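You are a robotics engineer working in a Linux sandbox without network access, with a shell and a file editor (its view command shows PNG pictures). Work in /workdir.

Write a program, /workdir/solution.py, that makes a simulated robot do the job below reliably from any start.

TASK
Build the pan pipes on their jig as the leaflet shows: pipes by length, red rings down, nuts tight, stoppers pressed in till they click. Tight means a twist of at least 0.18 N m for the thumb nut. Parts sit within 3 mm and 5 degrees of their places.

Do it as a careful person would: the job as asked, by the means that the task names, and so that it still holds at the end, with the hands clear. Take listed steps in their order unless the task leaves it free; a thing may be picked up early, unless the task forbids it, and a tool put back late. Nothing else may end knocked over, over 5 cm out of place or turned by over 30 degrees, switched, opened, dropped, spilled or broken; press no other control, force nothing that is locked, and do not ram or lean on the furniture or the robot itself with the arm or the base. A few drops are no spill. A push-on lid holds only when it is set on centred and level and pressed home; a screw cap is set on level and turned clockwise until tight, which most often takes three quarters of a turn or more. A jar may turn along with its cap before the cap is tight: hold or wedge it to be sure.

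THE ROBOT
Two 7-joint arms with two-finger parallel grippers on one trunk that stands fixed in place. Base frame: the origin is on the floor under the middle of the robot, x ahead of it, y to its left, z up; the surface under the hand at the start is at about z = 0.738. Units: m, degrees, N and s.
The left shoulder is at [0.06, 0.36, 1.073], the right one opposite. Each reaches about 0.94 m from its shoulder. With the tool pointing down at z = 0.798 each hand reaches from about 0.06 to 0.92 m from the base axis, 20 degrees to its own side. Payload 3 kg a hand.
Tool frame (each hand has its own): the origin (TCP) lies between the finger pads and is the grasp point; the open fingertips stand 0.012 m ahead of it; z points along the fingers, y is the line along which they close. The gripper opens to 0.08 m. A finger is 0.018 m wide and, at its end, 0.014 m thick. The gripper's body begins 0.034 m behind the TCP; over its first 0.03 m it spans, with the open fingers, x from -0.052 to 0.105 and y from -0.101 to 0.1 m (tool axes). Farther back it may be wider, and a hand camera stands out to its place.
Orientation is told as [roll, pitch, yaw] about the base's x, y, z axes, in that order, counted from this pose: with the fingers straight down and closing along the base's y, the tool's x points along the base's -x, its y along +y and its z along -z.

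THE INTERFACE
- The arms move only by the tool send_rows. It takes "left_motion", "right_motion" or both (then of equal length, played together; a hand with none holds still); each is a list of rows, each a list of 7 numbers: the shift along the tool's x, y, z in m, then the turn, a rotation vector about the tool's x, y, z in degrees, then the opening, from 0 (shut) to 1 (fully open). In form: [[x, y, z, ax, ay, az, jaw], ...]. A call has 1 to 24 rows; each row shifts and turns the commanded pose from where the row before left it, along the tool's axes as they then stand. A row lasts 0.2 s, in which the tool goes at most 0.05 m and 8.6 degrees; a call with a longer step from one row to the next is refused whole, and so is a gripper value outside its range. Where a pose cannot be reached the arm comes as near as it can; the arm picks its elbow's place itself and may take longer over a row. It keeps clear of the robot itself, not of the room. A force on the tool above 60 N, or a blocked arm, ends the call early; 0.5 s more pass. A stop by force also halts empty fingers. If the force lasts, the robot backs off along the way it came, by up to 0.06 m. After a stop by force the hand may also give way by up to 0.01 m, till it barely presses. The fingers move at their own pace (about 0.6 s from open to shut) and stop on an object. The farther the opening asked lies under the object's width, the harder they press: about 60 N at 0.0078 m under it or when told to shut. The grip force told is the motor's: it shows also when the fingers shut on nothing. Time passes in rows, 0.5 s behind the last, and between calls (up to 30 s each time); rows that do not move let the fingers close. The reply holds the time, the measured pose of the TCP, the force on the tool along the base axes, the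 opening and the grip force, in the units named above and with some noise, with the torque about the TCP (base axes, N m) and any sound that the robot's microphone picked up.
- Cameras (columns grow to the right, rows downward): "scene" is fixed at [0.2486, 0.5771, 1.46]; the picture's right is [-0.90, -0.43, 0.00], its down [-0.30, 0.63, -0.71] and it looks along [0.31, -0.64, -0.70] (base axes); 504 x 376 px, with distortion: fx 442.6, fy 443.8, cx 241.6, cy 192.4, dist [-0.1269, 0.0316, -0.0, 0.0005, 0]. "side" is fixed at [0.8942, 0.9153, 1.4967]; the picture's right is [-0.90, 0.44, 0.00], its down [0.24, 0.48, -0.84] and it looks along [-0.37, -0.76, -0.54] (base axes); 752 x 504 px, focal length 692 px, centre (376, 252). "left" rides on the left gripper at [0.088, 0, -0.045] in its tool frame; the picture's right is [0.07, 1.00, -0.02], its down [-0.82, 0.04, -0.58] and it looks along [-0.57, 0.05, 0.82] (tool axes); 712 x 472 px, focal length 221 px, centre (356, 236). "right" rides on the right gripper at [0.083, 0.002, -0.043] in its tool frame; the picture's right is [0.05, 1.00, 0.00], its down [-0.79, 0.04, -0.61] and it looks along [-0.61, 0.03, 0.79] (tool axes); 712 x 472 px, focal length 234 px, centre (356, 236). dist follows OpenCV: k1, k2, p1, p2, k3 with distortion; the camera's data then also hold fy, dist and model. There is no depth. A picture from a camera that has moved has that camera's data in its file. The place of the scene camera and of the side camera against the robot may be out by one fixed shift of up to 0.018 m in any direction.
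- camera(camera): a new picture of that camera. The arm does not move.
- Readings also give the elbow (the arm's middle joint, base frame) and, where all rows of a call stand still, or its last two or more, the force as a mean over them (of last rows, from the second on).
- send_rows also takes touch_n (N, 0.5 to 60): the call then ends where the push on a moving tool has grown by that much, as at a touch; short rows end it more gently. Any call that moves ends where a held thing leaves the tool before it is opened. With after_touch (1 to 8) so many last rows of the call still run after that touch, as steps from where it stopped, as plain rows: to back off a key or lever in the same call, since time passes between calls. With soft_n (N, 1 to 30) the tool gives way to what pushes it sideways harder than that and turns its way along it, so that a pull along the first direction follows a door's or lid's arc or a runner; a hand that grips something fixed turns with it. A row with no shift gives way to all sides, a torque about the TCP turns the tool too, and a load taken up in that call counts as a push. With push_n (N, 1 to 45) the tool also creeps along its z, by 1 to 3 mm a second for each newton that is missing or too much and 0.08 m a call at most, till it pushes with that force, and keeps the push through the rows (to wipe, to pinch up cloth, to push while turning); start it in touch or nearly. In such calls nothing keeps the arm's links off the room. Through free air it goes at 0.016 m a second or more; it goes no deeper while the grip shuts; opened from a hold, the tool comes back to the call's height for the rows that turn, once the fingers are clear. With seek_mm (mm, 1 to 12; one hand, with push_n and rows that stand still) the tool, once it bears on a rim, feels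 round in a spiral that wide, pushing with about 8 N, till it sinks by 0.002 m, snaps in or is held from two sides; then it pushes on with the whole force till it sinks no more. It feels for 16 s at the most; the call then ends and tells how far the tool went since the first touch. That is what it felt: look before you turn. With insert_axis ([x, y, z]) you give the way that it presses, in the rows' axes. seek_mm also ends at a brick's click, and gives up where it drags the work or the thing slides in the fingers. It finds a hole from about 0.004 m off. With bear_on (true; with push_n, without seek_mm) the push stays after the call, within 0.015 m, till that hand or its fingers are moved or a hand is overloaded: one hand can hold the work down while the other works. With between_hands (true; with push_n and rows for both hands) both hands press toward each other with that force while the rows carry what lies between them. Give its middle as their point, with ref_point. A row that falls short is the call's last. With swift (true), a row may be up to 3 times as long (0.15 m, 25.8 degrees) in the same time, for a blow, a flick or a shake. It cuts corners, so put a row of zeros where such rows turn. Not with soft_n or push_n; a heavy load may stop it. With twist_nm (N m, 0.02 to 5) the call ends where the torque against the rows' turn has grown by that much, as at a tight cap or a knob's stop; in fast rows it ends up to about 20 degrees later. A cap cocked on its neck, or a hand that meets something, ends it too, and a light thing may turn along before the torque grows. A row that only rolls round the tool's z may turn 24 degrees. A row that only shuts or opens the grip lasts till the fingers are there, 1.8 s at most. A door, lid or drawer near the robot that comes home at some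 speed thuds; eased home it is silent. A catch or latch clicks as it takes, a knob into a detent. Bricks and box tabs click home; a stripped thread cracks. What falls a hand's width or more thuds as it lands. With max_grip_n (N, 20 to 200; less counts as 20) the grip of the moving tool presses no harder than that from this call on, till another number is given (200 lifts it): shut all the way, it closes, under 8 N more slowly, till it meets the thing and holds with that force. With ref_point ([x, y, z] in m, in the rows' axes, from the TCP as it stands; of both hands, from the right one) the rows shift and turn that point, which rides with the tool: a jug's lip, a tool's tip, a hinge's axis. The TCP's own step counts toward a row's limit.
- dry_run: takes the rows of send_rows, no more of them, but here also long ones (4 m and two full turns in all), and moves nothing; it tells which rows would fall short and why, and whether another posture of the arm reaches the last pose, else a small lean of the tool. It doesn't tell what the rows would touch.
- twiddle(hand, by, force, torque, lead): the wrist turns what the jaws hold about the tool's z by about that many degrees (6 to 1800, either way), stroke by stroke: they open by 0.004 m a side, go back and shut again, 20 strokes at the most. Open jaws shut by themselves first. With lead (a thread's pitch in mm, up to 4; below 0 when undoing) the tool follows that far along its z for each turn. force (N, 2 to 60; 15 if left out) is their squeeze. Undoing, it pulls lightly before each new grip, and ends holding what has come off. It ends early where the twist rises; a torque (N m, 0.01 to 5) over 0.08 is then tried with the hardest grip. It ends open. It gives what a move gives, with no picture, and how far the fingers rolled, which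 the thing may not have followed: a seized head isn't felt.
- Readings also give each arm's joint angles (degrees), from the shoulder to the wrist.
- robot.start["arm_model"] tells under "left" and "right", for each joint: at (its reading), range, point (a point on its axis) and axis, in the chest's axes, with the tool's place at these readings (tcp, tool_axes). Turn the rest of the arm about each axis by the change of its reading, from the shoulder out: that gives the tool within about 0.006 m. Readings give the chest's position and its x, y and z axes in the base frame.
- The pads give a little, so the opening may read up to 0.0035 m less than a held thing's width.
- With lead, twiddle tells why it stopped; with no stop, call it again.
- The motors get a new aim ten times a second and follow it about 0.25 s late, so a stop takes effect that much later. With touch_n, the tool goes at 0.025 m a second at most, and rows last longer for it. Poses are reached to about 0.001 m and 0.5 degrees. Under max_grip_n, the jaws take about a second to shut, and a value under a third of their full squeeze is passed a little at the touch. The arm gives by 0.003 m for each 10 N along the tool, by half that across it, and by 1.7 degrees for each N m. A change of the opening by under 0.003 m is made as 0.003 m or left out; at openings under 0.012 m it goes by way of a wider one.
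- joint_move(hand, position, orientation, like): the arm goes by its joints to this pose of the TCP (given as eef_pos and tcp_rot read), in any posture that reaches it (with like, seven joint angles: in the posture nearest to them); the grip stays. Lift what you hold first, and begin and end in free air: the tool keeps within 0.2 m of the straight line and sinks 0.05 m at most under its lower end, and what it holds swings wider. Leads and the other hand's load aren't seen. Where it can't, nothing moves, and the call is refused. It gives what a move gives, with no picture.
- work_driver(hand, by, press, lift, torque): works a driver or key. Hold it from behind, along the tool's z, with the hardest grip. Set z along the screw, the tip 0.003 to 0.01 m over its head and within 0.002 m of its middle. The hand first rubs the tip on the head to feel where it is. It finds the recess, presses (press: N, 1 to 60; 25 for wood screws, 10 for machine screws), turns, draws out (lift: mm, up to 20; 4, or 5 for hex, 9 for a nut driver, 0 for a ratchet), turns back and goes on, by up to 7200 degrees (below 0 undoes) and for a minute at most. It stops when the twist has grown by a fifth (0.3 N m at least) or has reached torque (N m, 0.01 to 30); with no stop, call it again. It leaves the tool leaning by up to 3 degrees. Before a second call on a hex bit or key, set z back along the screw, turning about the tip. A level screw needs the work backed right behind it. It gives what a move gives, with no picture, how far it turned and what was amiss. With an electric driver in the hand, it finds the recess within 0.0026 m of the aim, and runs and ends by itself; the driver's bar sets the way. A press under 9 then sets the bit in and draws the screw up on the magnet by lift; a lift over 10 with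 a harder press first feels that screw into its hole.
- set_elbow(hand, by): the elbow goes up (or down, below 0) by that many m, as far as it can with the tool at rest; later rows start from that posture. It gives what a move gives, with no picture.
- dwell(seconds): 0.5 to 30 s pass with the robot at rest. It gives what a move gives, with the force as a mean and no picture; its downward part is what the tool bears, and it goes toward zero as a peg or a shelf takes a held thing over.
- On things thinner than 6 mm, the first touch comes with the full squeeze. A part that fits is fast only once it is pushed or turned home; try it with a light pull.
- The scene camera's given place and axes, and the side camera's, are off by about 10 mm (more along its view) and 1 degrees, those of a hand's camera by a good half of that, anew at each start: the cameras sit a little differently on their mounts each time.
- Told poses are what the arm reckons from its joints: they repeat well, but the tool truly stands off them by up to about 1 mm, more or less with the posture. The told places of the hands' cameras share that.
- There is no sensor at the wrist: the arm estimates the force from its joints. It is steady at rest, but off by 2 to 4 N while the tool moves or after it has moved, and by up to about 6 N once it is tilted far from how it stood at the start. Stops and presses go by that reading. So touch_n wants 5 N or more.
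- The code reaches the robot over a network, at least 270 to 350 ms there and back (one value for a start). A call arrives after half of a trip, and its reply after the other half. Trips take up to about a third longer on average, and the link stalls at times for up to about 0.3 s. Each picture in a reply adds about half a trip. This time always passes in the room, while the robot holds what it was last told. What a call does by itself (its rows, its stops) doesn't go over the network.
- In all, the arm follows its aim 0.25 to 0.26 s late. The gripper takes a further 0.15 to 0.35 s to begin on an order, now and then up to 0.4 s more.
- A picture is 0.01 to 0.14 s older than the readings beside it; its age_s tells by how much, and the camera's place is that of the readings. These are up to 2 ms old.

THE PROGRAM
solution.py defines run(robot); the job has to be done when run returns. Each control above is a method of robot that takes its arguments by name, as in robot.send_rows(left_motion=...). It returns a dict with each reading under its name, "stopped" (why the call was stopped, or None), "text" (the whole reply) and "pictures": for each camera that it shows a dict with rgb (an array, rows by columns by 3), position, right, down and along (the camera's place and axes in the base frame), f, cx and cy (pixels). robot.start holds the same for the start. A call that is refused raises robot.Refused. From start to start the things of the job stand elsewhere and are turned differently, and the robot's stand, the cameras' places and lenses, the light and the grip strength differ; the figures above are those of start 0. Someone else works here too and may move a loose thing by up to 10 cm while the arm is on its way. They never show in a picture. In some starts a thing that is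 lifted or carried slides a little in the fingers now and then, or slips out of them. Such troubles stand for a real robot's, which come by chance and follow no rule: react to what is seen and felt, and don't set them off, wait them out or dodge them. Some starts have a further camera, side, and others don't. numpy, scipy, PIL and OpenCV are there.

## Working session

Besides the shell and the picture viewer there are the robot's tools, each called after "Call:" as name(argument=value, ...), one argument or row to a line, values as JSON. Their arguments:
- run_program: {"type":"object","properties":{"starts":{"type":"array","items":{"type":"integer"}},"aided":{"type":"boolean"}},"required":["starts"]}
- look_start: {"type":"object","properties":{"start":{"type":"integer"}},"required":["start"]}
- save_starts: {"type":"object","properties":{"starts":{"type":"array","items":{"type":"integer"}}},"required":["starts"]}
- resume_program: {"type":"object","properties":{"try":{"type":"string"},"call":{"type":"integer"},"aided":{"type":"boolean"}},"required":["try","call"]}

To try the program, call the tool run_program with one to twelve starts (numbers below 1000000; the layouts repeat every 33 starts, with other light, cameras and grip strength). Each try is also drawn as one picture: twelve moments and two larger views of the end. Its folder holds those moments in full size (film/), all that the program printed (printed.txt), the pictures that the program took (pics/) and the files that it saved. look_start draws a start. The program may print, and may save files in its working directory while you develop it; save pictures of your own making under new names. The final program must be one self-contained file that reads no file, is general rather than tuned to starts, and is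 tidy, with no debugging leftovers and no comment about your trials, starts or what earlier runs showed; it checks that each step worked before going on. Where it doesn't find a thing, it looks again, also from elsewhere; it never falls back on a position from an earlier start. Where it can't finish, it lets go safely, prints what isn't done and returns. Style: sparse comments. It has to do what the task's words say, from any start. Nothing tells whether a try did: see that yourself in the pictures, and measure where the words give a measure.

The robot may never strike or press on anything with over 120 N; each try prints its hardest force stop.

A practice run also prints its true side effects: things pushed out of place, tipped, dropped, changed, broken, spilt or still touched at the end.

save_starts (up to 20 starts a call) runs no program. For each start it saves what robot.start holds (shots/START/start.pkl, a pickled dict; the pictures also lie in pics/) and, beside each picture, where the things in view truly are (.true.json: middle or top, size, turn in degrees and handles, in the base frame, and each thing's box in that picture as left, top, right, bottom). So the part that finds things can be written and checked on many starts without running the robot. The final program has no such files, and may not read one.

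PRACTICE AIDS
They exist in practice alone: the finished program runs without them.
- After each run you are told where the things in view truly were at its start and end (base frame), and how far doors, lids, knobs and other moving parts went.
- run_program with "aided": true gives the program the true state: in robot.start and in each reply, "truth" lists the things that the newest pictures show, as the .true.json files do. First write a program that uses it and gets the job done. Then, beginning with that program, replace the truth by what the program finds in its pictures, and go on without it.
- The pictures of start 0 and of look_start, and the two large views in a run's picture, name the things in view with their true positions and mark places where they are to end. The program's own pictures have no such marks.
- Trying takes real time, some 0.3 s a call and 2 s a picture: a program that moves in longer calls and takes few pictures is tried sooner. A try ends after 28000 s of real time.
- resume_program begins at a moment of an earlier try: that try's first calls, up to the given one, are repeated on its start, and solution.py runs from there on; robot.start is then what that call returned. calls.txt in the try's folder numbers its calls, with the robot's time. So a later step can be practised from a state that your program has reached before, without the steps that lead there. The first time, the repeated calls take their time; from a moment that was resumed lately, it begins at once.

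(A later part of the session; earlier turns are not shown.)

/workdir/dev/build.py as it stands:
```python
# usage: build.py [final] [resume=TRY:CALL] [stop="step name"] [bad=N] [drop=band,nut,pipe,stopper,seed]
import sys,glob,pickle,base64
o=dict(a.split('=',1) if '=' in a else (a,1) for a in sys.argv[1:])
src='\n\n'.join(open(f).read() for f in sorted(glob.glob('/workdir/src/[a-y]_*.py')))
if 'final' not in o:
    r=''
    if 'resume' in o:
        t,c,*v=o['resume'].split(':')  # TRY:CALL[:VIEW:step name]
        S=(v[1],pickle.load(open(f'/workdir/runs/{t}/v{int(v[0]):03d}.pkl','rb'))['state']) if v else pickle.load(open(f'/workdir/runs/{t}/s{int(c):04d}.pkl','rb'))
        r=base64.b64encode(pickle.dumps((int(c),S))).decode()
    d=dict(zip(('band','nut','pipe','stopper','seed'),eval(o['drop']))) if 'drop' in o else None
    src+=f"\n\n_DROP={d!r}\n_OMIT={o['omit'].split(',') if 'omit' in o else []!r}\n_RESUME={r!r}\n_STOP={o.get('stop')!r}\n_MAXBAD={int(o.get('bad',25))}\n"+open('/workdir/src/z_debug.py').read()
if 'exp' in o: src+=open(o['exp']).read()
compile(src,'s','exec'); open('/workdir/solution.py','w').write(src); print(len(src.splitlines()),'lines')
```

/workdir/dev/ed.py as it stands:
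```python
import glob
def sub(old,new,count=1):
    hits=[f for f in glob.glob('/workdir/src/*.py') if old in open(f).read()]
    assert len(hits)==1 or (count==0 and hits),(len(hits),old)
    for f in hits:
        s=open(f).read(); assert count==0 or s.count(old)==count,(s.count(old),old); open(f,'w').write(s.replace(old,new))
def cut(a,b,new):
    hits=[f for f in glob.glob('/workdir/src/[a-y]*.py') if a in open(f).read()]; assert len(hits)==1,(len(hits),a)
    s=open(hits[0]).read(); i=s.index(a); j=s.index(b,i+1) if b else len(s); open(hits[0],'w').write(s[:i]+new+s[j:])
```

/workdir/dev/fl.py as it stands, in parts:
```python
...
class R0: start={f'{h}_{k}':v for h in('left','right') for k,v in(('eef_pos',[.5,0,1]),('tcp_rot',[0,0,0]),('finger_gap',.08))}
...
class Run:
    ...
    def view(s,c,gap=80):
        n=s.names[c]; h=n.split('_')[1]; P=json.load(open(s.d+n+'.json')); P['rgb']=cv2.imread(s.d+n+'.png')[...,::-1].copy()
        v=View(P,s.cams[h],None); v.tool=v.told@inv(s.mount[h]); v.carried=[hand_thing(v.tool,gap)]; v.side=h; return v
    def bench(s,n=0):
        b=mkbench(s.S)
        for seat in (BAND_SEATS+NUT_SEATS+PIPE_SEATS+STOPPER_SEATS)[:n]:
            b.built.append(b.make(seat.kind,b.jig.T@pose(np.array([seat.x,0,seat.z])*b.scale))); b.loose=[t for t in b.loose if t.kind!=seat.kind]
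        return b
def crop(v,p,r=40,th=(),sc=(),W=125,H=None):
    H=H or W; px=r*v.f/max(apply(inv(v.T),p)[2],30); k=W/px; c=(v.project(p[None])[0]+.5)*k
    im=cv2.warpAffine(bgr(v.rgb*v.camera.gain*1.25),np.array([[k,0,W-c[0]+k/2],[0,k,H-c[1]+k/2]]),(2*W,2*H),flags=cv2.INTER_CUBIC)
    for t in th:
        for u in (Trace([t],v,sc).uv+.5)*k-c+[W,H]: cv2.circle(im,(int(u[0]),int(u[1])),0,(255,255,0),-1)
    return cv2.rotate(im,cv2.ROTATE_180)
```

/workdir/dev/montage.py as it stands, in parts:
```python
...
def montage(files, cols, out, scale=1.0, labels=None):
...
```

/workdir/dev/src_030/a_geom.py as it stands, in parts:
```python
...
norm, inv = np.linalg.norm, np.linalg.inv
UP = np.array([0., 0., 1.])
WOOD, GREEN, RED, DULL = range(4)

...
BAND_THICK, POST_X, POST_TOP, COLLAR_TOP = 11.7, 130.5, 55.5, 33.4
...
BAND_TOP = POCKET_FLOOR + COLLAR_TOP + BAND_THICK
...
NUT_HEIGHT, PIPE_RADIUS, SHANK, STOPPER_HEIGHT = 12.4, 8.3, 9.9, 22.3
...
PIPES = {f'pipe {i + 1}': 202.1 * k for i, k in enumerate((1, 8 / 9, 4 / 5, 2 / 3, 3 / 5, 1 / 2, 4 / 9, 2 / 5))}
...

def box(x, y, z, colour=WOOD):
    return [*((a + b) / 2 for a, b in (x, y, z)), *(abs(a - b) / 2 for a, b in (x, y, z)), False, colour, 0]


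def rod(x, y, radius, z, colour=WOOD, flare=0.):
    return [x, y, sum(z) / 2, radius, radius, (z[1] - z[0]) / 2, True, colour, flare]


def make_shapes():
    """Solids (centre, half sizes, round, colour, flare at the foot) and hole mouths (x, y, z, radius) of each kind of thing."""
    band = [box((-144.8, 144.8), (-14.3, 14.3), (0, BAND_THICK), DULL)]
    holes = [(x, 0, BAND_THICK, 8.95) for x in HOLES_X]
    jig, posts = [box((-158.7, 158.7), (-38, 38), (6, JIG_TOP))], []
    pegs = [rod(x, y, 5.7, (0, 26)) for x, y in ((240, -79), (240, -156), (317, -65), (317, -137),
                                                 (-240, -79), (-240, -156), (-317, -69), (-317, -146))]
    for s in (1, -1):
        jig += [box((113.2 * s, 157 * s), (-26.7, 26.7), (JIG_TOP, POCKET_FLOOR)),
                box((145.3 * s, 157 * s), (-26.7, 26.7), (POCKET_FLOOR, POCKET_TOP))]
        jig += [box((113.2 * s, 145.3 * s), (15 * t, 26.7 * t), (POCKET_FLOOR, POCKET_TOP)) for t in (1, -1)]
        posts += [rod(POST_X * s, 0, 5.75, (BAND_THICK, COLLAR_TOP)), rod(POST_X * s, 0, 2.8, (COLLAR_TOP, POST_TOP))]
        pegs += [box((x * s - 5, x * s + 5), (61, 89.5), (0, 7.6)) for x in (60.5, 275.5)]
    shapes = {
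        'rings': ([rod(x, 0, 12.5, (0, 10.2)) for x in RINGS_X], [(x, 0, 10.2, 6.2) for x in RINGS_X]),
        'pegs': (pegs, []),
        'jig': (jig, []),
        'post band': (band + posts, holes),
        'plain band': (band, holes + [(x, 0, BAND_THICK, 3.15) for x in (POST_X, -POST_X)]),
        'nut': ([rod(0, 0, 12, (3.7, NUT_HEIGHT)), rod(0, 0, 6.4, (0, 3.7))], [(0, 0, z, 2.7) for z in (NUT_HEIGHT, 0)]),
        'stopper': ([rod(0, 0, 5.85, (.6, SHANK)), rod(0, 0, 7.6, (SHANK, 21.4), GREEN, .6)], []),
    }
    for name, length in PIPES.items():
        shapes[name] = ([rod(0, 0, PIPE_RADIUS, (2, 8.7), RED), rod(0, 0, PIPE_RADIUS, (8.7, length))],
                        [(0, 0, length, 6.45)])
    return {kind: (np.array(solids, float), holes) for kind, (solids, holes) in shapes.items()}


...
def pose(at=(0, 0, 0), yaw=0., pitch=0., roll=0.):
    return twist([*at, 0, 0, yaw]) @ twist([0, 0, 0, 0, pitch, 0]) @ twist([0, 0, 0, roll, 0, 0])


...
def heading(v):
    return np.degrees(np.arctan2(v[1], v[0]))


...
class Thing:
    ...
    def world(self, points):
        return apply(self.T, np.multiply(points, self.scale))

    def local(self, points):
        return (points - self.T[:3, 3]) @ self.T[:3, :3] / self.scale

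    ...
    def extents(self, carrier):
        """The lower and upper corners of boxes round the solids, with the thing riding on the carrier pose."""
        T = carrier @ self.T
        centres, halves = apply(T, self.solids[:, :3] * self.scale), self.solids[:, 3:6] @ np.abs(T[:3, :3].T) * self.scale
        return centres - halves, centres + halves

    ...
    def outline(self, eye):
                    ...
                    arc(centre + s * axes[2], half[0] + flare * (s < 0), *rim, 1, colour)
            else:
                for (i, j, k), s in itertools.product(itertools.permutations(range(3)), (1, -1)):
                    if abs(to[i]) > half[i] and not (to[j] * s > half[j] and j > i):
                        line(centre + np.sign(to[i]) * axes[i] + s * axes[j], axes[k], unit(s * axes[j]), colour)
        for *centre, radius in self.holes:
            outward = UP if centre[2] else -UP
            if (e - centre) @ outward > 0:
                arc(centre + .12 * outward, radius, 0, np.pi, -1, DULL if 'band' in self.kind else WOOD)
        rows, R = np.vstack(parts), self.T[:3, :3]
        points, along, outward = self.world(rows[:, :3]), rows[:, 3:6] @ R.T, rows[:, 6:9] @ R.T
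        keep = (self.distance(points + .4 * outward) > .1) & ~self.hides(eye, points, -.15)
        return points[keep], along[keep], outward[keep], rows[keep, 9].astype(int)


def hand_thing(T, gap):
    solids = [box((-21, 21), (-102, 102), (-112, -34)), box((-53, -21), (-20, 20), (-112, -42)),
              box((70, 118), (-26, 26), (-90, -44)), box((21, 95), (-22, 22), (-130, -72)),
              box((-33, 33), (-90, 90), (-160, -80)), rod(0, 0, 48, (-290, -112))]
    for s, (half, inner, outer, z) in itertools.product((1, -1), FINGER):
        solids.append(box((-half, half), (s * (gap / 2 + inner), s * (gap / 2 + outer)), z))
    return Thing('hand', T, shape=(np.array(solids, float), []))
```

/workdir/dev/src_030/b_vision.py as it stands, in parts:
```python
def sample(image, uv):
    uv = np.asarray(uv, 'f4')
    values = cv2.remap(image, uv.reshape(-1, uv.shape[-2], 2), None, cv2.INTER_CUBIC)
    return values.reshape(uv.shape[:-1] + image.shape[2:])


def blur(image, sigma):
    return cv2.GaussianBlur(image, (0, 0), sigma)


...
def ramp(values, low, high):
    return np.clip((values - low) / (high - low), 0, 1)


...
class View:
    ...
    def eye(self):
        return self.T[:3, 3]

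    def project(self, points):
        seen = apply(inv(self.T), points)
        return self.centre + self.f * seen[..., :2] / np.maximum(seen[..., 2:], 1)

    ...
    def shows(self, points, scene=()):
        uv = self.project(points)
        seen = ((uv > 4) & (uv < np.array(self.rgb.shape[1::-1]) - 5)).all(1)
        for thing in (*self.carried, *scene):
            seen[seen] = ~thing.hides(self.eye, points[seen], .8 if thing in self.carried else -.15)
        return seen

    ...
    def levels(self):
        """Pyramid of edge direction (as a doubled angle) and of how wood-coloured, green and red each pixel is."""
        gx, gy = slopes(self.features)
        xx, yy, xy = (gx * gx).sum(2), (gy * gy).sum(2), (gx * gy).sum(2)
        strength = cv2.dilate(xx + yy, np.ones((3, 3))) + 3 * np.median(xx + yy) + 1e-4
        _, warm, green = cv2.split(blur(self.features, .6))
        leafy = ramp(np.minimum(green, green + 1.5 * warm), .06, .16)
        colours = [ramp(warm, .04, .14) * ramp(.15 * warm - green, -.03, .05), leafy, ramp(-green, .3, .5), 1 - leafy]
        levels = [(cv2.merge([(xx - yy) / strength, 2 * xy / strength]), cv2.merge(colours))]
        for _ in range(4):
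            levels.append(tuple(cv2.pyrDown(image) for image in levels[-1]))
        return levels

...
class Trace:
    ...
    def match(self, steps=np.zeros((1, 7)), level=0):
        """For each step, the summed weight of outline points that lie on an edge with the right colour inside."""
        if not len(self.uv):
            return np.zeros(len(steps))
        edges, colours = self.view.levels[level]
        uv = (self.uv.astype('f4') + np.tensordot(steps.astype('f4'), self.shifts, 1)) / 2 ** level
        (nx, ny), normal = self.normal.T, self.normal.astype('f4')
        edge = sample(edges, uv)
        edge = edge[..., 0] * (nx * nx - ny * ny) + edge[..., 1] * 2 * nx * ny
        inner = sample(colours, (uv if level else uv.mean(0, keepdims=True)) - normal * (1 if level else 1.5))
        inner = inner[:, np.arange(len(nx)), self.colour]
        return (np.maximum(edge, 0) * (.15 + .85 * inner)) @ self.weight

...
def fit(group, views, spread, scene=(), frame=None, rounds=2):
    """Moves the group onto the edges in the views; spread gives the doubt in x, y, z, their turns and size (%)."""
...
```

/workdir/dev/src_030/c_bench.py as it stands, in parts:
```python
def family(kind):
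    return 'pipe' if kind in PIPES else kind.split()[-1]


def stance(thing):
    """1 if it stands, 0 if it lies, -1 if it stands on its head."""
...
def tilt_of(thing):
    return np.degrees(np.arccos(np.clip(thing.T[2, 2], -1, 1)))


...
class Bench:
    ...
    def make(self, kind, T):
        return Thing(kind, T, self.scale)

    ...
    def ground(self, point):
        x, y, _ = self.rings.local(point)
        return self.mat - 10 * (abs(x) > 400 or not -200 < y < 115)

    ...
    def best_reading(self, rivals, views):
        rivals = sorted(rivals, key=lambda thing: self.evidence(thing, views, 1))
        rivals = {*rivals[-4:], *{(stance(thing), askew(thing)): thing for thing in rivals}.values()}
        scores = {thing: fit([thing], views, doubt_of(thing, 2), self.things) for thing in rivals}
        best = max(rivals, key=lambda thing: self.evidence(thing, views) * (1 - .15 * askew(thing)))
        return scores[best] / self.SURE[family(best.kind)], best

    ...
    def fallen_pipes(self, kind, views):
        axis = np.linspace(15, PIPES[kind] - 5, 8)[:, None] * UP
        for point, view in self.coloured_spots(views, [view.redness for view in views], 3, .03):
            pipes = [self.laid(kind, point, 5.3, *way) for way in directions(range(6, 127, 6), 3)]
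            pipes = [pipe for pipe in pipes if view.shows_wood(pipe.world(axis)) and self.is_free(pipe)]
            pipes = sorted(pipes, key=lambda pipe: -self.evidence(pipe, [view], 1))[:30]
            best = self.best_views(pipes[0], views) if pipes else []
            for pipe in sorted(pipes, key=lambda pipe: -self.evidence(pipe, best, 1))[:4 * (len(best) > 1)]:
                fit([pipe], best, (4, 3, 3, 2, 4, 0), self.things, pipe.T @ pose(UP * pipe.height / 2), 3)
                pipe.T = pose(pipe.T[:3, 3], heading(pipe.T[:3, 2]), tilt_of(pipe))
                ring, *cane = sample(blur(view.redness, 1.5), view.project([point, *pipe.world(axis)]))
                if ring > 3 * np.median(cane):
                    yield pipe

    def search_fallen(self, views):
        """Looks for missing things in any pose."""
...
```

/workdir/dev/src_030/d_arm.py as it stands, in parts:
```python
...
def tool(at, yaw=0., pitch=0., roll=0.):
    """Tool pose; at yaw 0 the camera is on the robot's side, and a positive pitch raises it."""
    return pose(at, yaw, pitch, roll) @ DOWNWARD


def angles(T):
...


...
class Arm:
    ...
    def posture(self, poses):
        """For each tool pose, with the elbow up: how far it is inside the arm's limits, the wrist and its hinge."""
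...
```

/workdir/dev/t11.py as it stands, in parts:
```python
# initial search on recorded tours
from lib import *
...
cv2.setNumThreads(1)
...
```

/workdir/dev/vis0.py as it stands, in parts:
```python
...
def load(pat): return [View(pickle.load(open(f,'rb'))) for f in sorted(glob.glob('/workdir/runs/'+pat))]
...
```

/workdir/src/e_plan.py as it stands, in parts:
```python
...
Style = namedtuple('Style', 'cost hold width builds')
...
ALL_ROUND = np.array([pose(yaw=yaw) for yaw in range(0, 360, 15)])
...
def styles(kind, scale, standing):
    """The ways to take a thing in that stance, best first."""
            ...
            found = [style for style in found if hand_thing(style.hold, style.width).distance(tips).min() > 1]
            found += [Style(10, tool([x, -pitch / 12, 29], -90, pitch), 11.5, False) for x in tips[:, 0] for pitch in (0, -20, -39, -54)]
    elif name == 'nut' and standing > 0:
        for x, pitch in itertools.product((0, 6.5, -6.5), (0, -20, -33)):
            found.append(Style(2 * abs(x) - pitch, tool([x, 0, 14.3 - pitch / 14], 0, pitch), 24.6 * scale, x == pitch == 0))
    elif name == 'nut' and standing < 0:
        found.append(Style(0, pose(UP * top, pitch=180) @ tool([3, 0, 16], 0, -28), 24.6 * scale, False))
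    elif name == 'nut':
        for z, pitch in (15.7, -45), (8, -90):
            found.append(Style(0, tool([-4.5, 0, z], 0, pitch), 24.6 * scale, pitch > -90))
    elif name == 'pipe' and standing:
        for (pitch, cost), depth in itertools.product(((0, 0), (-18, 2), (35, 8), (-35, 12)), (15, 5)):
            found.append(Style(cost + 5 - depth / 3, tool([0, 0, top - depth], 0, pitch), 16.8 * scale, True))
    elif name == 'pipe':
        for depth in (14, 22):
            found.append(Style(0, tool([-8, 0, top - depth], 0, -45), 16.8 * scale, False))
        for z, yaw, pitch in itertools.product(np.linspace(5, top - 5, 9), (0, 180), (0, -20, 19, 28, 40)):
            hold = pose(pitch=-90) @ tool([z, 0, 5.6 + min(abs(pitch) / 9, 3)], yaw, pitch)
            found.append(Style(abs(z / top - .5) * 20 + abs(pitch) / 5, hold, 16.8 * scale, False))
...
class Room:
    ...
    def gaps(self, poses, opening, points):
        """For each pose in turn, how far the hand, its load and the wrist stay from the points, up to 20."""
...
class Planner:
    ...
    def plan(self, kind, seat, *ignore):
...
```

View /workdir/dev/m.png

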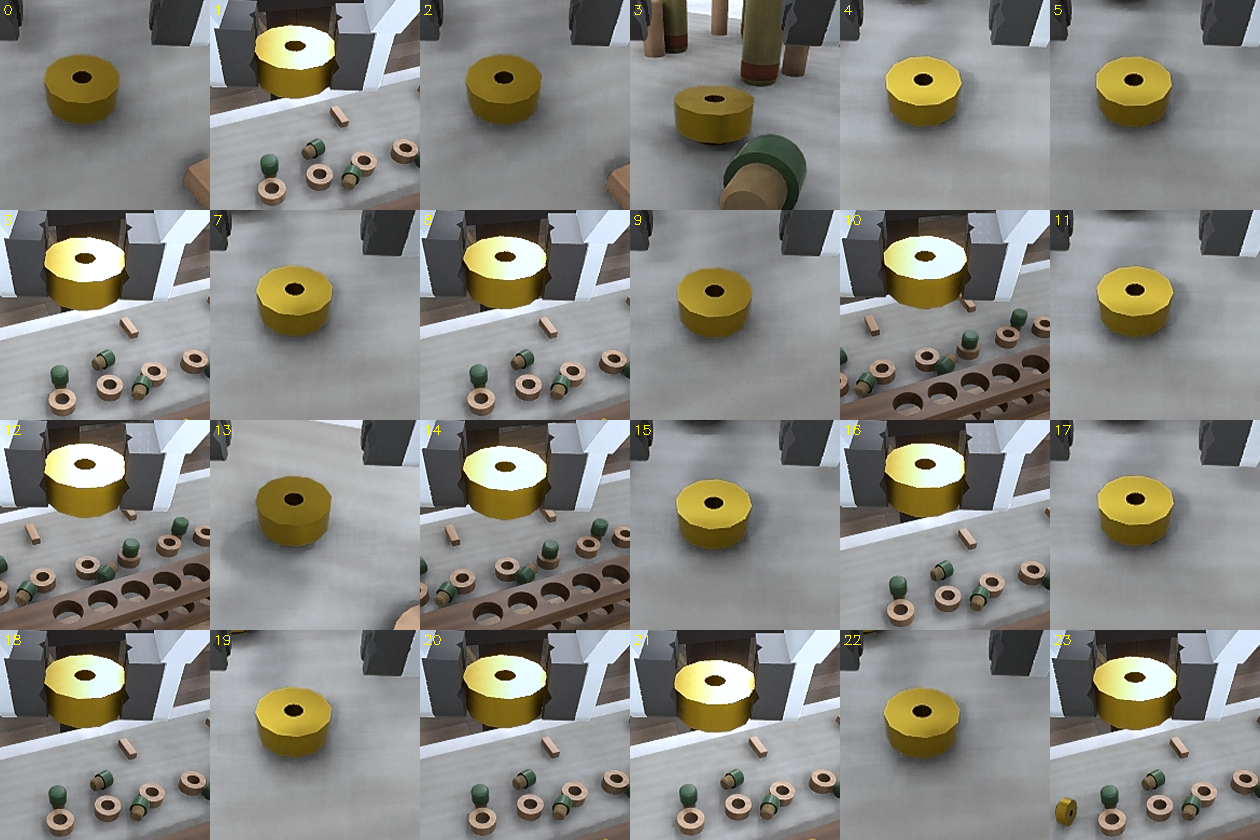

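```bash
cd /workdir/dev; export OMP_NUM_THREADS=1; python3 -c "
import cv2,numpy as np
print(cv2.__version__)
print(cv2.remap(np.zeros((9,9,5),'f4'),np.zeros((3,3,2),'f4'),None,cv2.INTER_CUBIC).shape)" 2>&1 | tail -3; cat > t84.py <<'E'
from fl import *
r=Run('031_start42'); b=r.bench(); ims=[]; p=np.array([404,-233,756.]); print(b.rings.local(p),b.mat,[(b.rings.local(t.middle).round(),tilt_of(t)) for t in b.loose if t.kind=='nut'],r.calls)
V=[(c,v) for c in r.calls if (v:=r.view(c)).shows(p[None])[0]]
V.sort(key=lambda cv:norm(cv[1].eye-p))
for c,v in V[:12]:
    ims.append(crop(v,p,50,[t for t in b.loose if t.kind=='nut'],W=105)); print(c,round(norm(v.eye-p)),end='; ')
montage(ims,6,'m.png')
E
python3 t84.py
```

```text
cv2.error: OpenCV(4.12.0) /io/opencv/modules/imgproc/src/imgwarp.cpp:1799: error: (-215:Assertion failed) _src.channels() <= 4 in function 'remap'

4.12.0
cal 8 0.15
cal 8 0.08
missing ['nut']
[-217.1   125.23    1.24] 754.7426649551182 [(array([243.,  35.,   6.]), np.float64(0.0))] [6, 8, 11, 13, 16, 18, 22, 24, 27, 32, 34, 37, 40, 42, 45, 47, 50, 58, 67, 70, 74, 81, 88, 96, 103, 106, 113, 122, 125, 135, 139, 143, 146, 150, 153, 162, 165, 169, 173, 180, 184, 194, 197, 206, 209, 218, 295, 302, 306, 309, 321, 324, 327, 330, 333, 336, 340, 346, 349, 352, 366, 369, 373, 376, 379, 382, 385, 391, 394, 398, 412, 415, 418, 421, 424, 428, 431, 437, 440, 443]
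153 103; 150 184; 11 265; 34 297; 8 336; 40 356; 103 356; 324 357; 415 357; 13 361; 369 361; 376 362; 
```

View /workdir/dev/m.png

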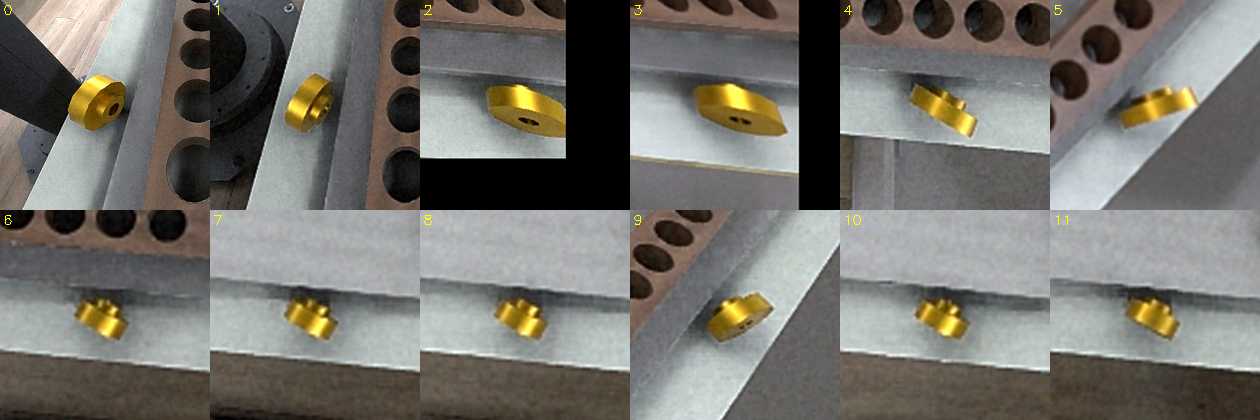

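```bash
cd /workdir/dev; export OMP_NUM_THREADS=1; cat > t85.py <<'E'
from fl import *
r=Run('031_start42'); b=r.bench(3); V=[r.view(c) for c in (295,302,306,309)]
b.search_fallen(V); N=[t for t in b.loose if t.kind=='nut']; print([(b.rings.local(t.middle).round(1),tilt_of(t),heading(t.T[:3,2])) for t in N])
arms=[Arm(R0,s) for s in('right','left')]; P=Planner(b,arms); seat=b.jig.T@pose(np.array([POST_X,0,BAND_TOP])*b.scale)
for w in (0,15,30):
    P.whim=w; m=P.plan('nut',seat,b.built[1]); print(w,m and (m.cost,m.arm.side,angles(m.thing.T@m.hold),m.rest is None))
P.whim=0; t=N[0]
for arm in arms:
  room=P.room(arm,t)
  for s in styles('nut',b.scale,0):
    Q=t.T@ALL_ROUND@s.hold; Q=Q[(Q[:,2,2]<-.6)]
    for T in Q:
        hand=hand_thing(np.eye(4),s.width+3.5); lows=hand.extents(T)[0][:,2]
        print(arm.side,angles(T),b.rings.local(T[:3,3]),'slack',arm.posture(T)[0],'gap',[round(g,1) for g in room.gaps([T],s.width+3.5,room.points)],round(lows[0]-b.mat,1),round(lows.min()-b.ground(T[:3,3]),1))
pickle.dump(t.T,open('/tmp/nut42.pkl','wb'))
E
python3 t85.py
```

```text
[(array([-216.8,  125.7,    1.6]), np.float64(88.12521391046458), np.float64(151.4864791328189))]
0 None
15 None
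30 None
right [145.78  42.83  -8.08] [-213.33  134.29    6.29] slack [-16.96] gap [np.float64(1.4)] 6.3 -1.7
right [160.18  42.43  12.34] [-212.27  133.8     6.26] slack [2.85] gap [np.float64(-1.7)] 0.6 -3.2
right [173.11  38.47  31.39] [-211.25  133.35    5.93] slack [20.18] gap [np.float64(-6.7)] -25.9 -15.9
right [132.37  39.57 -27.58] [-214.35  134.77    6.02] slack [-34.64] gap [np.float64(6.5)] -20.5 -10.5
right [151.49  -1.87  -5.92] [-216.51  127.37    6.04] slack [20.55] gap [np.float64(-2.5)] 28.7 0.6
right [151.49  -1.87   9.08] [-215.46  126.88    6.01] slack [31.99] gap [np.float64(-2.1)] 22.9 -0.9
right [151.49  -1.87  24.08] [-214.44  126.43    5.68] slack [41.3] gap [np.float64(-3.9)] -5.5 -7.6
right [151.49  -1.87  39.08] [-213.53  126.03    5.07] slack [51.38] gap [np.float64(-16.4)] -33.5 -23.5
right [151.49  -1.87 -50.92] [-219.21  128.67    4.42] slack [-15.92] gap [np.float64(7.6)] -53.9 -43.9
right [151.49  -1.87 -35.92] [-218.46  128.29    5.22] slack [-17.16] gap [np.float64(4.3)] -27.7 -17.7
right [151.49  -1.87 -20.92] [-217.54  127.85    5.77] slack [-16.93] gap [np.float64(0.3)] 0.5 -6.3
left [145.78  42.83  -8.08] [-213.33  134.29    6.29] slack [5.38] gap [np.float64(1.4)] 6.3 -1.7
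left [160.18  42.43  12.34] [-212.27  133.8     6.26] slack [-18.11] gap [np.float64(-1.7)] 0.6 -3.2
left [173.11  38.47  31.39] [-211.25  133.35    5.93] slack [-51.08] gap [np.float64(-6.7)] -25.9 -15.9
left [132.37  39.57 -27.58] [-214.35  134.77    6.02] slack [17.51] gap [np.float64(2.9)] -20.5 -10.5
left [151.49  -1.87  -5.92] [-216.51  127.37    6.04] slack [43.85] gap [np.float64(-18.6)] 28.7 0.6
left [151.49  -1.87   9.08] [-215.46  126.88    6.01] slack [36.91] gap [np.float64(-2.1)] 22.9 -0.9
left [151.49  -1.87  24.08] [-214.44  126.43    5.68] slack [11.08] gap [np.float64(-3.9)] -5.5 -7.6
left [151.49  -1.87  39.08] [-213.53  126.03    5.07] slack [-11.62] gap [np.float64(-16.4)] -33.5 -23.5
left [151.49  -1.87 -50.92] [-219.21  128.67    4.42] slack [-8.47] gap [np.float64(-50.5)] -53.9 -43.9
left [151.49  -1.87 -35.92] [-218.46  128.29    5.22] slack [9.4] gap [np.float64(-40.6)] -27.7 -17.7
left [151.49  -1.87 -20.92] [-217.54  127.85    5.77] slack [27.42] gap [np.float64(-40.4)] 0.5 -6.3
```

```bash
cd /workdir/dev; export OMP_NUM_THREADS=1; cat > e64.py <<'E'
from ed import *
sub('WOOD, GREEN, RED, DULL = range(4)','WOOD, GREEN, RED, BRASS, DULL = range(5)')
sub('''        'nut': ([rod(0, 0, 12, (3.7, NUT_HEIGHT)), rod(0, 0, 6.4, (0, 3.7))], [(0, 0, z, 2.7) for z in (NUT_HEIGHT, 0)]),''',
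'''        'nut': ([rod(0, 0, 12, (3.7, NUT_HEIGHT), BRASS), rod(0, 0, 6.4, (0, 3.7), BRASS)],
                [(0, 0, z, 2.7) for z in (NUT_HEIGHT, 0)]),''')
sub('''DULL if 'band' in self.kind else WOOD)''','''{'band': DULL, 'nut': BRASS}.get(family(self.kind), WOOD))''')
sub('''        """Pyramid of edge direction (as a doubled angle) and of how wood-coloured, green and red each pixel is."""''',
'''        """Pyramid of edge direction (as a doubled angle) and of each pixel's colour; brass may glare white."""''')
sub('''        leafy = ramp(np.minimum(green, green + 1.5 * warm), .06, .16)
        colours = [ramp(warm, .04, .14) * ramp(.15 * warm - green, -.03, .05), leafy, ramp(-green, .3, .5), 1 - leafy]
''','''        wood = ramp(warm, .04, .14) * ramp(.15 * warm - green, -.03, .05)
        glare = ramp(self.rgb.max(2).astype('f4'), 235, 250) * ramp(cv2.dilate(warm, np.ones((71, 71))), .6, .9)
        colours = [wood, ramp(np.minimum(green, green + 1.5 * warm), .06, .16), ramp(-green, .3, .5), np.maximum(wood, glare)]
''')
sub('''        inner = inner[:, np.arange(len(nx)), self.colour]''','''        inner = np.dstack([inner, 1 - inner[..., GREEN]])[:, np.arange(len(nx)), self.colour]''')
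sub('''def family(kind):
    return 'pipe' if kind in PIPES else kind.split()[-1]


''','')
sub('''def box(x, y, z, colour=WOOD):''','''def family(kind):
    return 'pipe' if kind in PIPES else kind.split()[-1]


def box(x, y, z, colour=WOOD):''')
sub('''        for z, pitch in (15.7, -45), (8, -90):
            found.append(Style(0, tool([-4.5, 0, z], 0, pitch), 24.6 * scale, pitch > -90))
''','''        found.append(Style(0, tool([-4.5, 0, 15.7], 0, -45), 24.6 * scale, True))
        for yaw, shallow in itertools.product((0, 180), (0, 6.5)):
            found.append(Style(2 * shallow, tool([-4.5 - shallow, 0, 8], 0, -90) @ pose(yaw=yaw), 24.6 * scale, False))
            found.append(Style(2 + shallow, tool([-6 - shallow, 0, top / 2], 0, -90) @ pose(yaw=yaw + 90), top, False))
''')
sub('''                pipe.T = pose(pipe.T[:3, 3], heading(pipe.T[:3, 2]), tilt_of(pipe))
''','')
sub('''        return scores[best] / self.SURE''','''        if family(best.kind) != 'band' and 1 < tilt_of(best) < 179:  # the grips count on a level y axis
            best.T = pose(best.T[:3, 3], heading(best.T[:3, 2]), tilt_of(best))
        return scores[best] / self.SURE''')
E
cat > t86.py <<'E'
from fl import *
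r=Run('031_start56'); b=r.bench(2)
for c in (130,232,331,429,664):
    v=r.view(c,23.5); t=b.make('nut',v.tool@inv(styles('nut',b.scale,1)[0].hold)); T0=t.T
    print(c,round(fit([t],[v],(.6,.4,.6,.3,1,.3),b.things,pose(v.tool[:3,3],angles(v.tool)[0]),3),2),(inv(T0)@t.T)[:3,3],sample(v.rgb,v.project(t.world([[6,0,12.4],[0,7,12.4],[-7,0,12.4]]))).tolist())
E
python3 t86.py; python3 e64.py; python3 t86.py; python3 t85.py | head -4
```

```text
130 0.13 [1.32 0.7  0.98] [[228, 233, 227], [224, 233, 175], [117, 88, 19]]
232 0.13 [ 1.13  2.68 -0.61] [[240, 245, 239], [239, 242, 163], [134, 102, 21]]
331 0.15 [0.9  2.01 1.09] [[218, 222, 225], [217, 223, 199], [122, 92, 16]]
429 0.14 [0.4  0.14 1.22] [[222, 227, 233], [223, 227, 222], [113, 85, 13]]
664 0.13 [ 0.88 -0.05  0.82] [[222, 226, 223], [221, 227, 184], [113, 83, 15]]
130 0.13 [1.34 0.7  0.98] [[228, 232, 227], [224, 232, 175], [117, 88, 18]]
232 0.19 [ 2.55 -1.48  0.9 ] [[241, 245, 248], [239, 246, 224], [86, 63, 9]]
331 0.15 [0.91 2.01 1.08] [[218, 222, 225], [217, 223, 199], [122, 92, 16]]
429 0.14 [0.4  0.14 1.22] [[222, 227, 233], [223, 227, 222], [113, 85, 13]]
664 0.13 [ 0.91 -0.05  0.81] [[222, 226, 223], [221, 227, 184], [113, 83, 15]]
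[(array([-216.8,  125.7,    1.6]), np.float64(88.12521391046458), np.float64(151.4864791328189))]
0 (np.float64(23.21878962034571), 'right', array([61.49,  0.  ,  1.87]), False)
15 (np.float64(37.20412023019351), 'left', array([-118.51,    0.  ,   -1.87]), False)
30 (np.float64(42.25965072948337), 'left', array([-118.51,    0.  ,   -1.87]), False)
```

```bash
cd /workdir/dev; export OMP_NUM_THREADS=1; cat > t86.py <<'E'
from fl import *
r=Run('031_start56'); b=r.bench(2); ims=[]
for c in (130,232,331,429,664):
    v=r.view(c,23.5); t=b.make('nut',v.tool@inv(styles('nut',b.scale,1)[0].hold)); T0=t.T; v.carried=[]
    fit([t],[v],(4,3,4,0,0,0),b.things,pose(v.tool[:3,3],angles(v.tool)[0]),3); v.carried=[hand_thing(t.T@styles('nut',b.scale,1)[0].hold,23.5)]
    print(c,round(fit([t],[v],(.6,.4,.6,.3,1,.3),b.things,pose(v.tool[:3,3],angles(v.tool)[0]),3),2),(inv(T0)@t.T)[:3,3],sample(v.features,v.project(t.world([[6,0,12.4],[0,7,12.4],[-7,0,12.4]])))[:,0],v.camera.gain)
    ims.append(crop(v,t.middle,25,[t],W=120))
montage(ims,5,'m.png')
E
python3 t86.py; python3 - <<'E'
from ed import *
sub("ramp(self.rgb.max(2).astype('f4'), 235, 250)","ramp(bright, 5.1, 5.25)")
sub("        _, warm, green = cv2.split(blur(self.features, .6))","        bright, warm, green = cv2.split(blur(self.features, .6))")
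E
python3 t86.py; python3 - <<'E'
import pickle,glob,numpy as np
print(sorted(round(float(np.log(225*g+20).mean()),2) for f in glob.glob('/tmp/fl_*.pkl') for m,g in pickle.load(open(f,'rb'))['cams'].values()))
E
```

```text
130 0.22 [29.16  5.3  -1.28] [3.86 3.87 5.4 ] [0.85 0.91 1.01]
232 0.72 [4.93 6.92 2.8 ] [5.43 5.21 5.43] [0.85 0.91 1.01]
331 0.34 [5.88 7.01 2.82] [5.39 5.27 5.39] [0.85 0.91 1.01]
429 0.4 [4.75 6.98 3.2 ] [5.43 5.34 5.42] [0.85 0.91 1.01]
664 0.42 [5.01 7.1  2.96] [5.35 5.15 5.36] [0.85 0.91 1.01]
130 0.7 [5.77 7.1  3.04] [5.36 5.15 5.37] [0.85 0.91 1.01]
232 0.7 [4.88 6.91 2.82] [5.43 5.21 5.44] [0.85 0.91 1.01]
331 0.66 [5.88 6.91 2.85] [5.39 5.27 5.39] [0.85 0.91 1.01]
429 0.71 [4.63 6.95 3.34] [5.43 5.34 5.43] [0.85 0.91 1.01]
664 0.66 [4.9  7.03 3.05] [5.35 5.15 5.36] [0.85 0.91 1.01]
[5.43, 5.46, 5.63, 5.66, 5.67, 5.7, 5.73, 5.77, 5.79, 5.8, 5.8, 5.81, 5.83, 5.83, 5.85, 5.85, 5.85, 5.86, 5.87, 5.88, 5.9, 5.93, 5.97, 6.0, 6.01, 6.04]
```

View /workdir/dev/m.png

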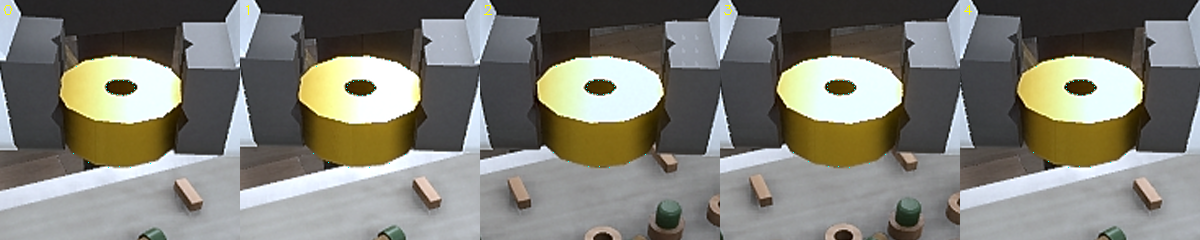

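```bash
cd /workdir/dev; export OMP_NUM_THREADS=1; python3 - <<'E'
from ed import *
sub("ramp(bright, 5.1, 5.25)","ramp(bright, 5.15, 5.3)")
E
python3 t86.py; (python3 t11.py 018_start{0,10,17,2,3} 019_start{11,13,15,4,6} > o1.txt & python3 t11.py  019_start{7,8,9} 020_start{16,18,19,5} 023_start{1,14} > o2.txt 2>&1; wait); cat o1.txt o2.txt | cut -c1-90; python3 build.py; cat sm dr lg | head -60
```

```text
130 0.66 [5.74 7.09 3.05] [5.36 5.15 5.37] [0.85 0.91 1.01]
232 0.67 [4.94 6.92 2.8 ] [5.43 5.21 5.43] [0.85 0.91 1.01]
331 0.63 [5.87 6.89 2.86] [5.39 5.27 5.39] [0.85 0.91 1.01]
429 0.68 [4.64 6.94 3.34] [5.43 5.34 5.43] [0.85 0.91 1.01]
664 0.62 [4.88 7.   3.06] [5.35 5.15 5.36] [0.85 0.91 1.01]
018_start0 missing [] {'band': 1, 'pipe': 1, 'nut': 1, 'stopper': 1} 33s
018_start10 missing [] {'band': 2, 'pipe': 1, 'nut': 1, 'stopper': 1} 32s
018_start17 missing [] {'band': 2, 'pipe': 1, 'nut': 1, 'stopper': 1} 33s
018_start2 missing [] {'band': 2, 'pipe': 2, 'nut': 1, 'stopper': 1} 34s
018_start3 missing [] {'band': 1, 'pipe': 1, 'nut': 1, 'stopper': 1} 33s
019_start11 missing [] {'band': 3, 'pipe': 2, 'nut': 1, 'stopper': 1} 33s
019_start13 missing [] {'band': 1, 'pipe': 1, 'nut': 1, 'stopper': 1} 33s
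019_start15 missing [] {'band': 1, 'pipe': 2, 'nut': 1, 'stopper': 1} 35s
019_start4 missing [] {'band': 3, 'pipe': 2, 'nut': 2, 'stopper': 2} 31s
019_start6 missing [] {'band': 1, 'pipe': 2, 'nut': 1, 'stopper': 1} 29s
019_start7 missing [] {'band': 1, 'pipe': 1, 'nut': 1, 'stopper': 1} 33s
019_start8 missing [] {'band': 1, 'pipe': 1, 'nut': 1, 'stopper': 1} 33s
019_start9 missing [] {'band': 2, 'pipe': 2, 'nut': 2, 'stopper': 2} 34s
020_start16 missing [] {'band': 2, 'pipe': 2, 'nut': 1, 'stopper': 1} 33s
020_start18 missing [] {'band': 1, 'pipe': 2, 'nut': 2, 'stopper': 1} 35s
020_start19 missing [] {'band': 2, 'pipe': 1, 'nut': 1, 'stopper': 1} 34s
020_start5 missing [] {'band': 1, 'pipe': 3, 'nut': 1, 'stopper': 1} 33s
023_start1 missing [] {'band': 3, 'pipe': 2, 'nut': 1, 'stopper': 2} 32s
023_start14 missing [] {'band': 2, 'pipe': 2, 'nut': 1, 'stopper': 2} 33s
1990 lines
#!/usr/bin/env python3
# sm RUN [fromcall] : one line per step
import sys,re
a=int(sys.argv[2]) if len(sys.argv)>2 else 0
cur=None;out=[]
for l in open(f'/workdir/runs/{sys.argv[1]}/log.txt'):
    w=l.split()
    if len(w)<3 or not w[1].startswith('#') or int(w[1][1:])<a: continue
    k=w[2]
    if k=='STEP': out.append(f"{w[1]} {float(w[0]):.0f}s "+' '.join(w[3:-2]).replace('the ','').replace('stopper of pipe','stop')+':')
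    elif not out: continue
    elif k=='PLAN':
        m=re.search(r"\('(\w)\w+', '([\w ]+)', (-?\d), 'cost (\d+)'.*'(build|rest)'",l); out[-1]+=f" [{m[1]}{m[3]} c{m[4]}"+('' if m[5]=='build' else ' rest '+m[2])+']' if m else ' [None]'
    elif k=='descend' and abs(float(w[4]))>1.5: out[-1]+=' d'+w[4]
    elif k=='TROUBLE': out[-1]+=' !'+l[l.index('(')+1:].strip()[:60]
    elif k in('GONE','MISSED'): out[-1]+=' '+k
    elif k=='NOT': out[-1]+=' UNSEATED'+re.search(r' (0\.\d\d)',l)[1]
    elif k=='seated': out[-1]+=' ok'+re.search(r' 0(\.\d\d)',l)[1]
    elif k in('picked','inserted') and w[3]=='False': out[-1]+=' no'+k[0]
    elif k=='work' and w[4]=='False': out[-1]+=' NOWORK'
    elif k=='look' and w[-1]=='look_at': out[-1]+='*'
    elif k=='.':
        for s in('snap','thud','crack','out of reach'):
            if s in l: out[-1]+=' <'+s+'>'
    elif k=='DRY': out[-1]+=' dry'
    elif k=='fold' and abs(float(re.findall(r'-?\d+\.',l[l.index('['):])[2]))>45: out[-1]+=' F'
    elif k=='rub': out[-1]+=' rub'
    elif k=='pushed': out[-1]+=' p'+w[3]+w[4][0]
    elif k=='SWING' and 'sw' not in out[-1][-7:]: out[-1]+=' sw'+w[3]
    elif k=='wrench': out[-1]+=' w'+w[3].replace('0.','.')
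    elif k=='END': out.append(l.strip())
print('\n'.join(o[:330] for o in out))
#!/usr/bin/env python3
# dr RUN... : one line per drop (only the troubled ones unless -a)
import sys,re,glob,collections
C=collections.Counter()
for run in sorted(r for a in sys.argv[1:] if a!='-a' for r in glob.glob('/workdir/runs/'+a)):
  out=[];cur=None
  for l in open(run+'/log.txt'):
    w=l.split()
    if len(w)<3 or not w[1].startswith('#'): continue
    k=w[2]
    if k=='STEP': cur=None; step=' '.join(w[5:-2]).replace('stopper of pipe','stop'); drop=''
    elif k=='DROP': drop=re.sub(r'\.0| ','',l[l.index('['):].strip())
    elif k=='TROUBLE' and 'Slip' in l: cur=[f"{w[1]} {step} {drop or 'REAL'}:"]; out.append(cur); drop=''
    elif k in('TROUBLE','SKIP'):
        if cur is None: cur=[f"{w[1]} {step}:"]; out.append(cur)
        cur.append('!'+l[l.index('(')+2:].strip().replace('the ','')[:34] if k=='TROUBLE' else '!SKIP')
    elif cur is None: continue
    elif k=='look' and w[-1]=='look_at':
        if cur[-1][0]=='v': cur[-1]+='*'
        else: cur.append(w[3])
    elif k=='FOUND' and sum('@' in c for c in cur)<4: cur.append(w[3][:3]+'@'+re.sub(r' ','',l[l.index('['):].strip()).replace('yaw','y').replace('tilt','t'))
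    elif k=='PLAN':
        m=re.search(r"\('(\w)\w+', '([\w ]+)', (-?\d), 'cost (\d+)'.*'(build|rest|drag)'",l); cur.append((f"c{m[4]}"+('' if m[5]=='build' else m[5][0]+':'+m[2][:3])) if m else 'None')
    elif k=='GONE': cur.append('GONE')
    elif k=='NOT': cur.append('UNSEATED')
  print('==',run[14:],l.strip()[:60])
  for c in out:
    s=' '.join(c); bad='!' in s; C[c[0].split()[2 if 'nut' in c[0] else 1][:4],'SKIP' if 'SKIP' in s else 'ok']+=1
```

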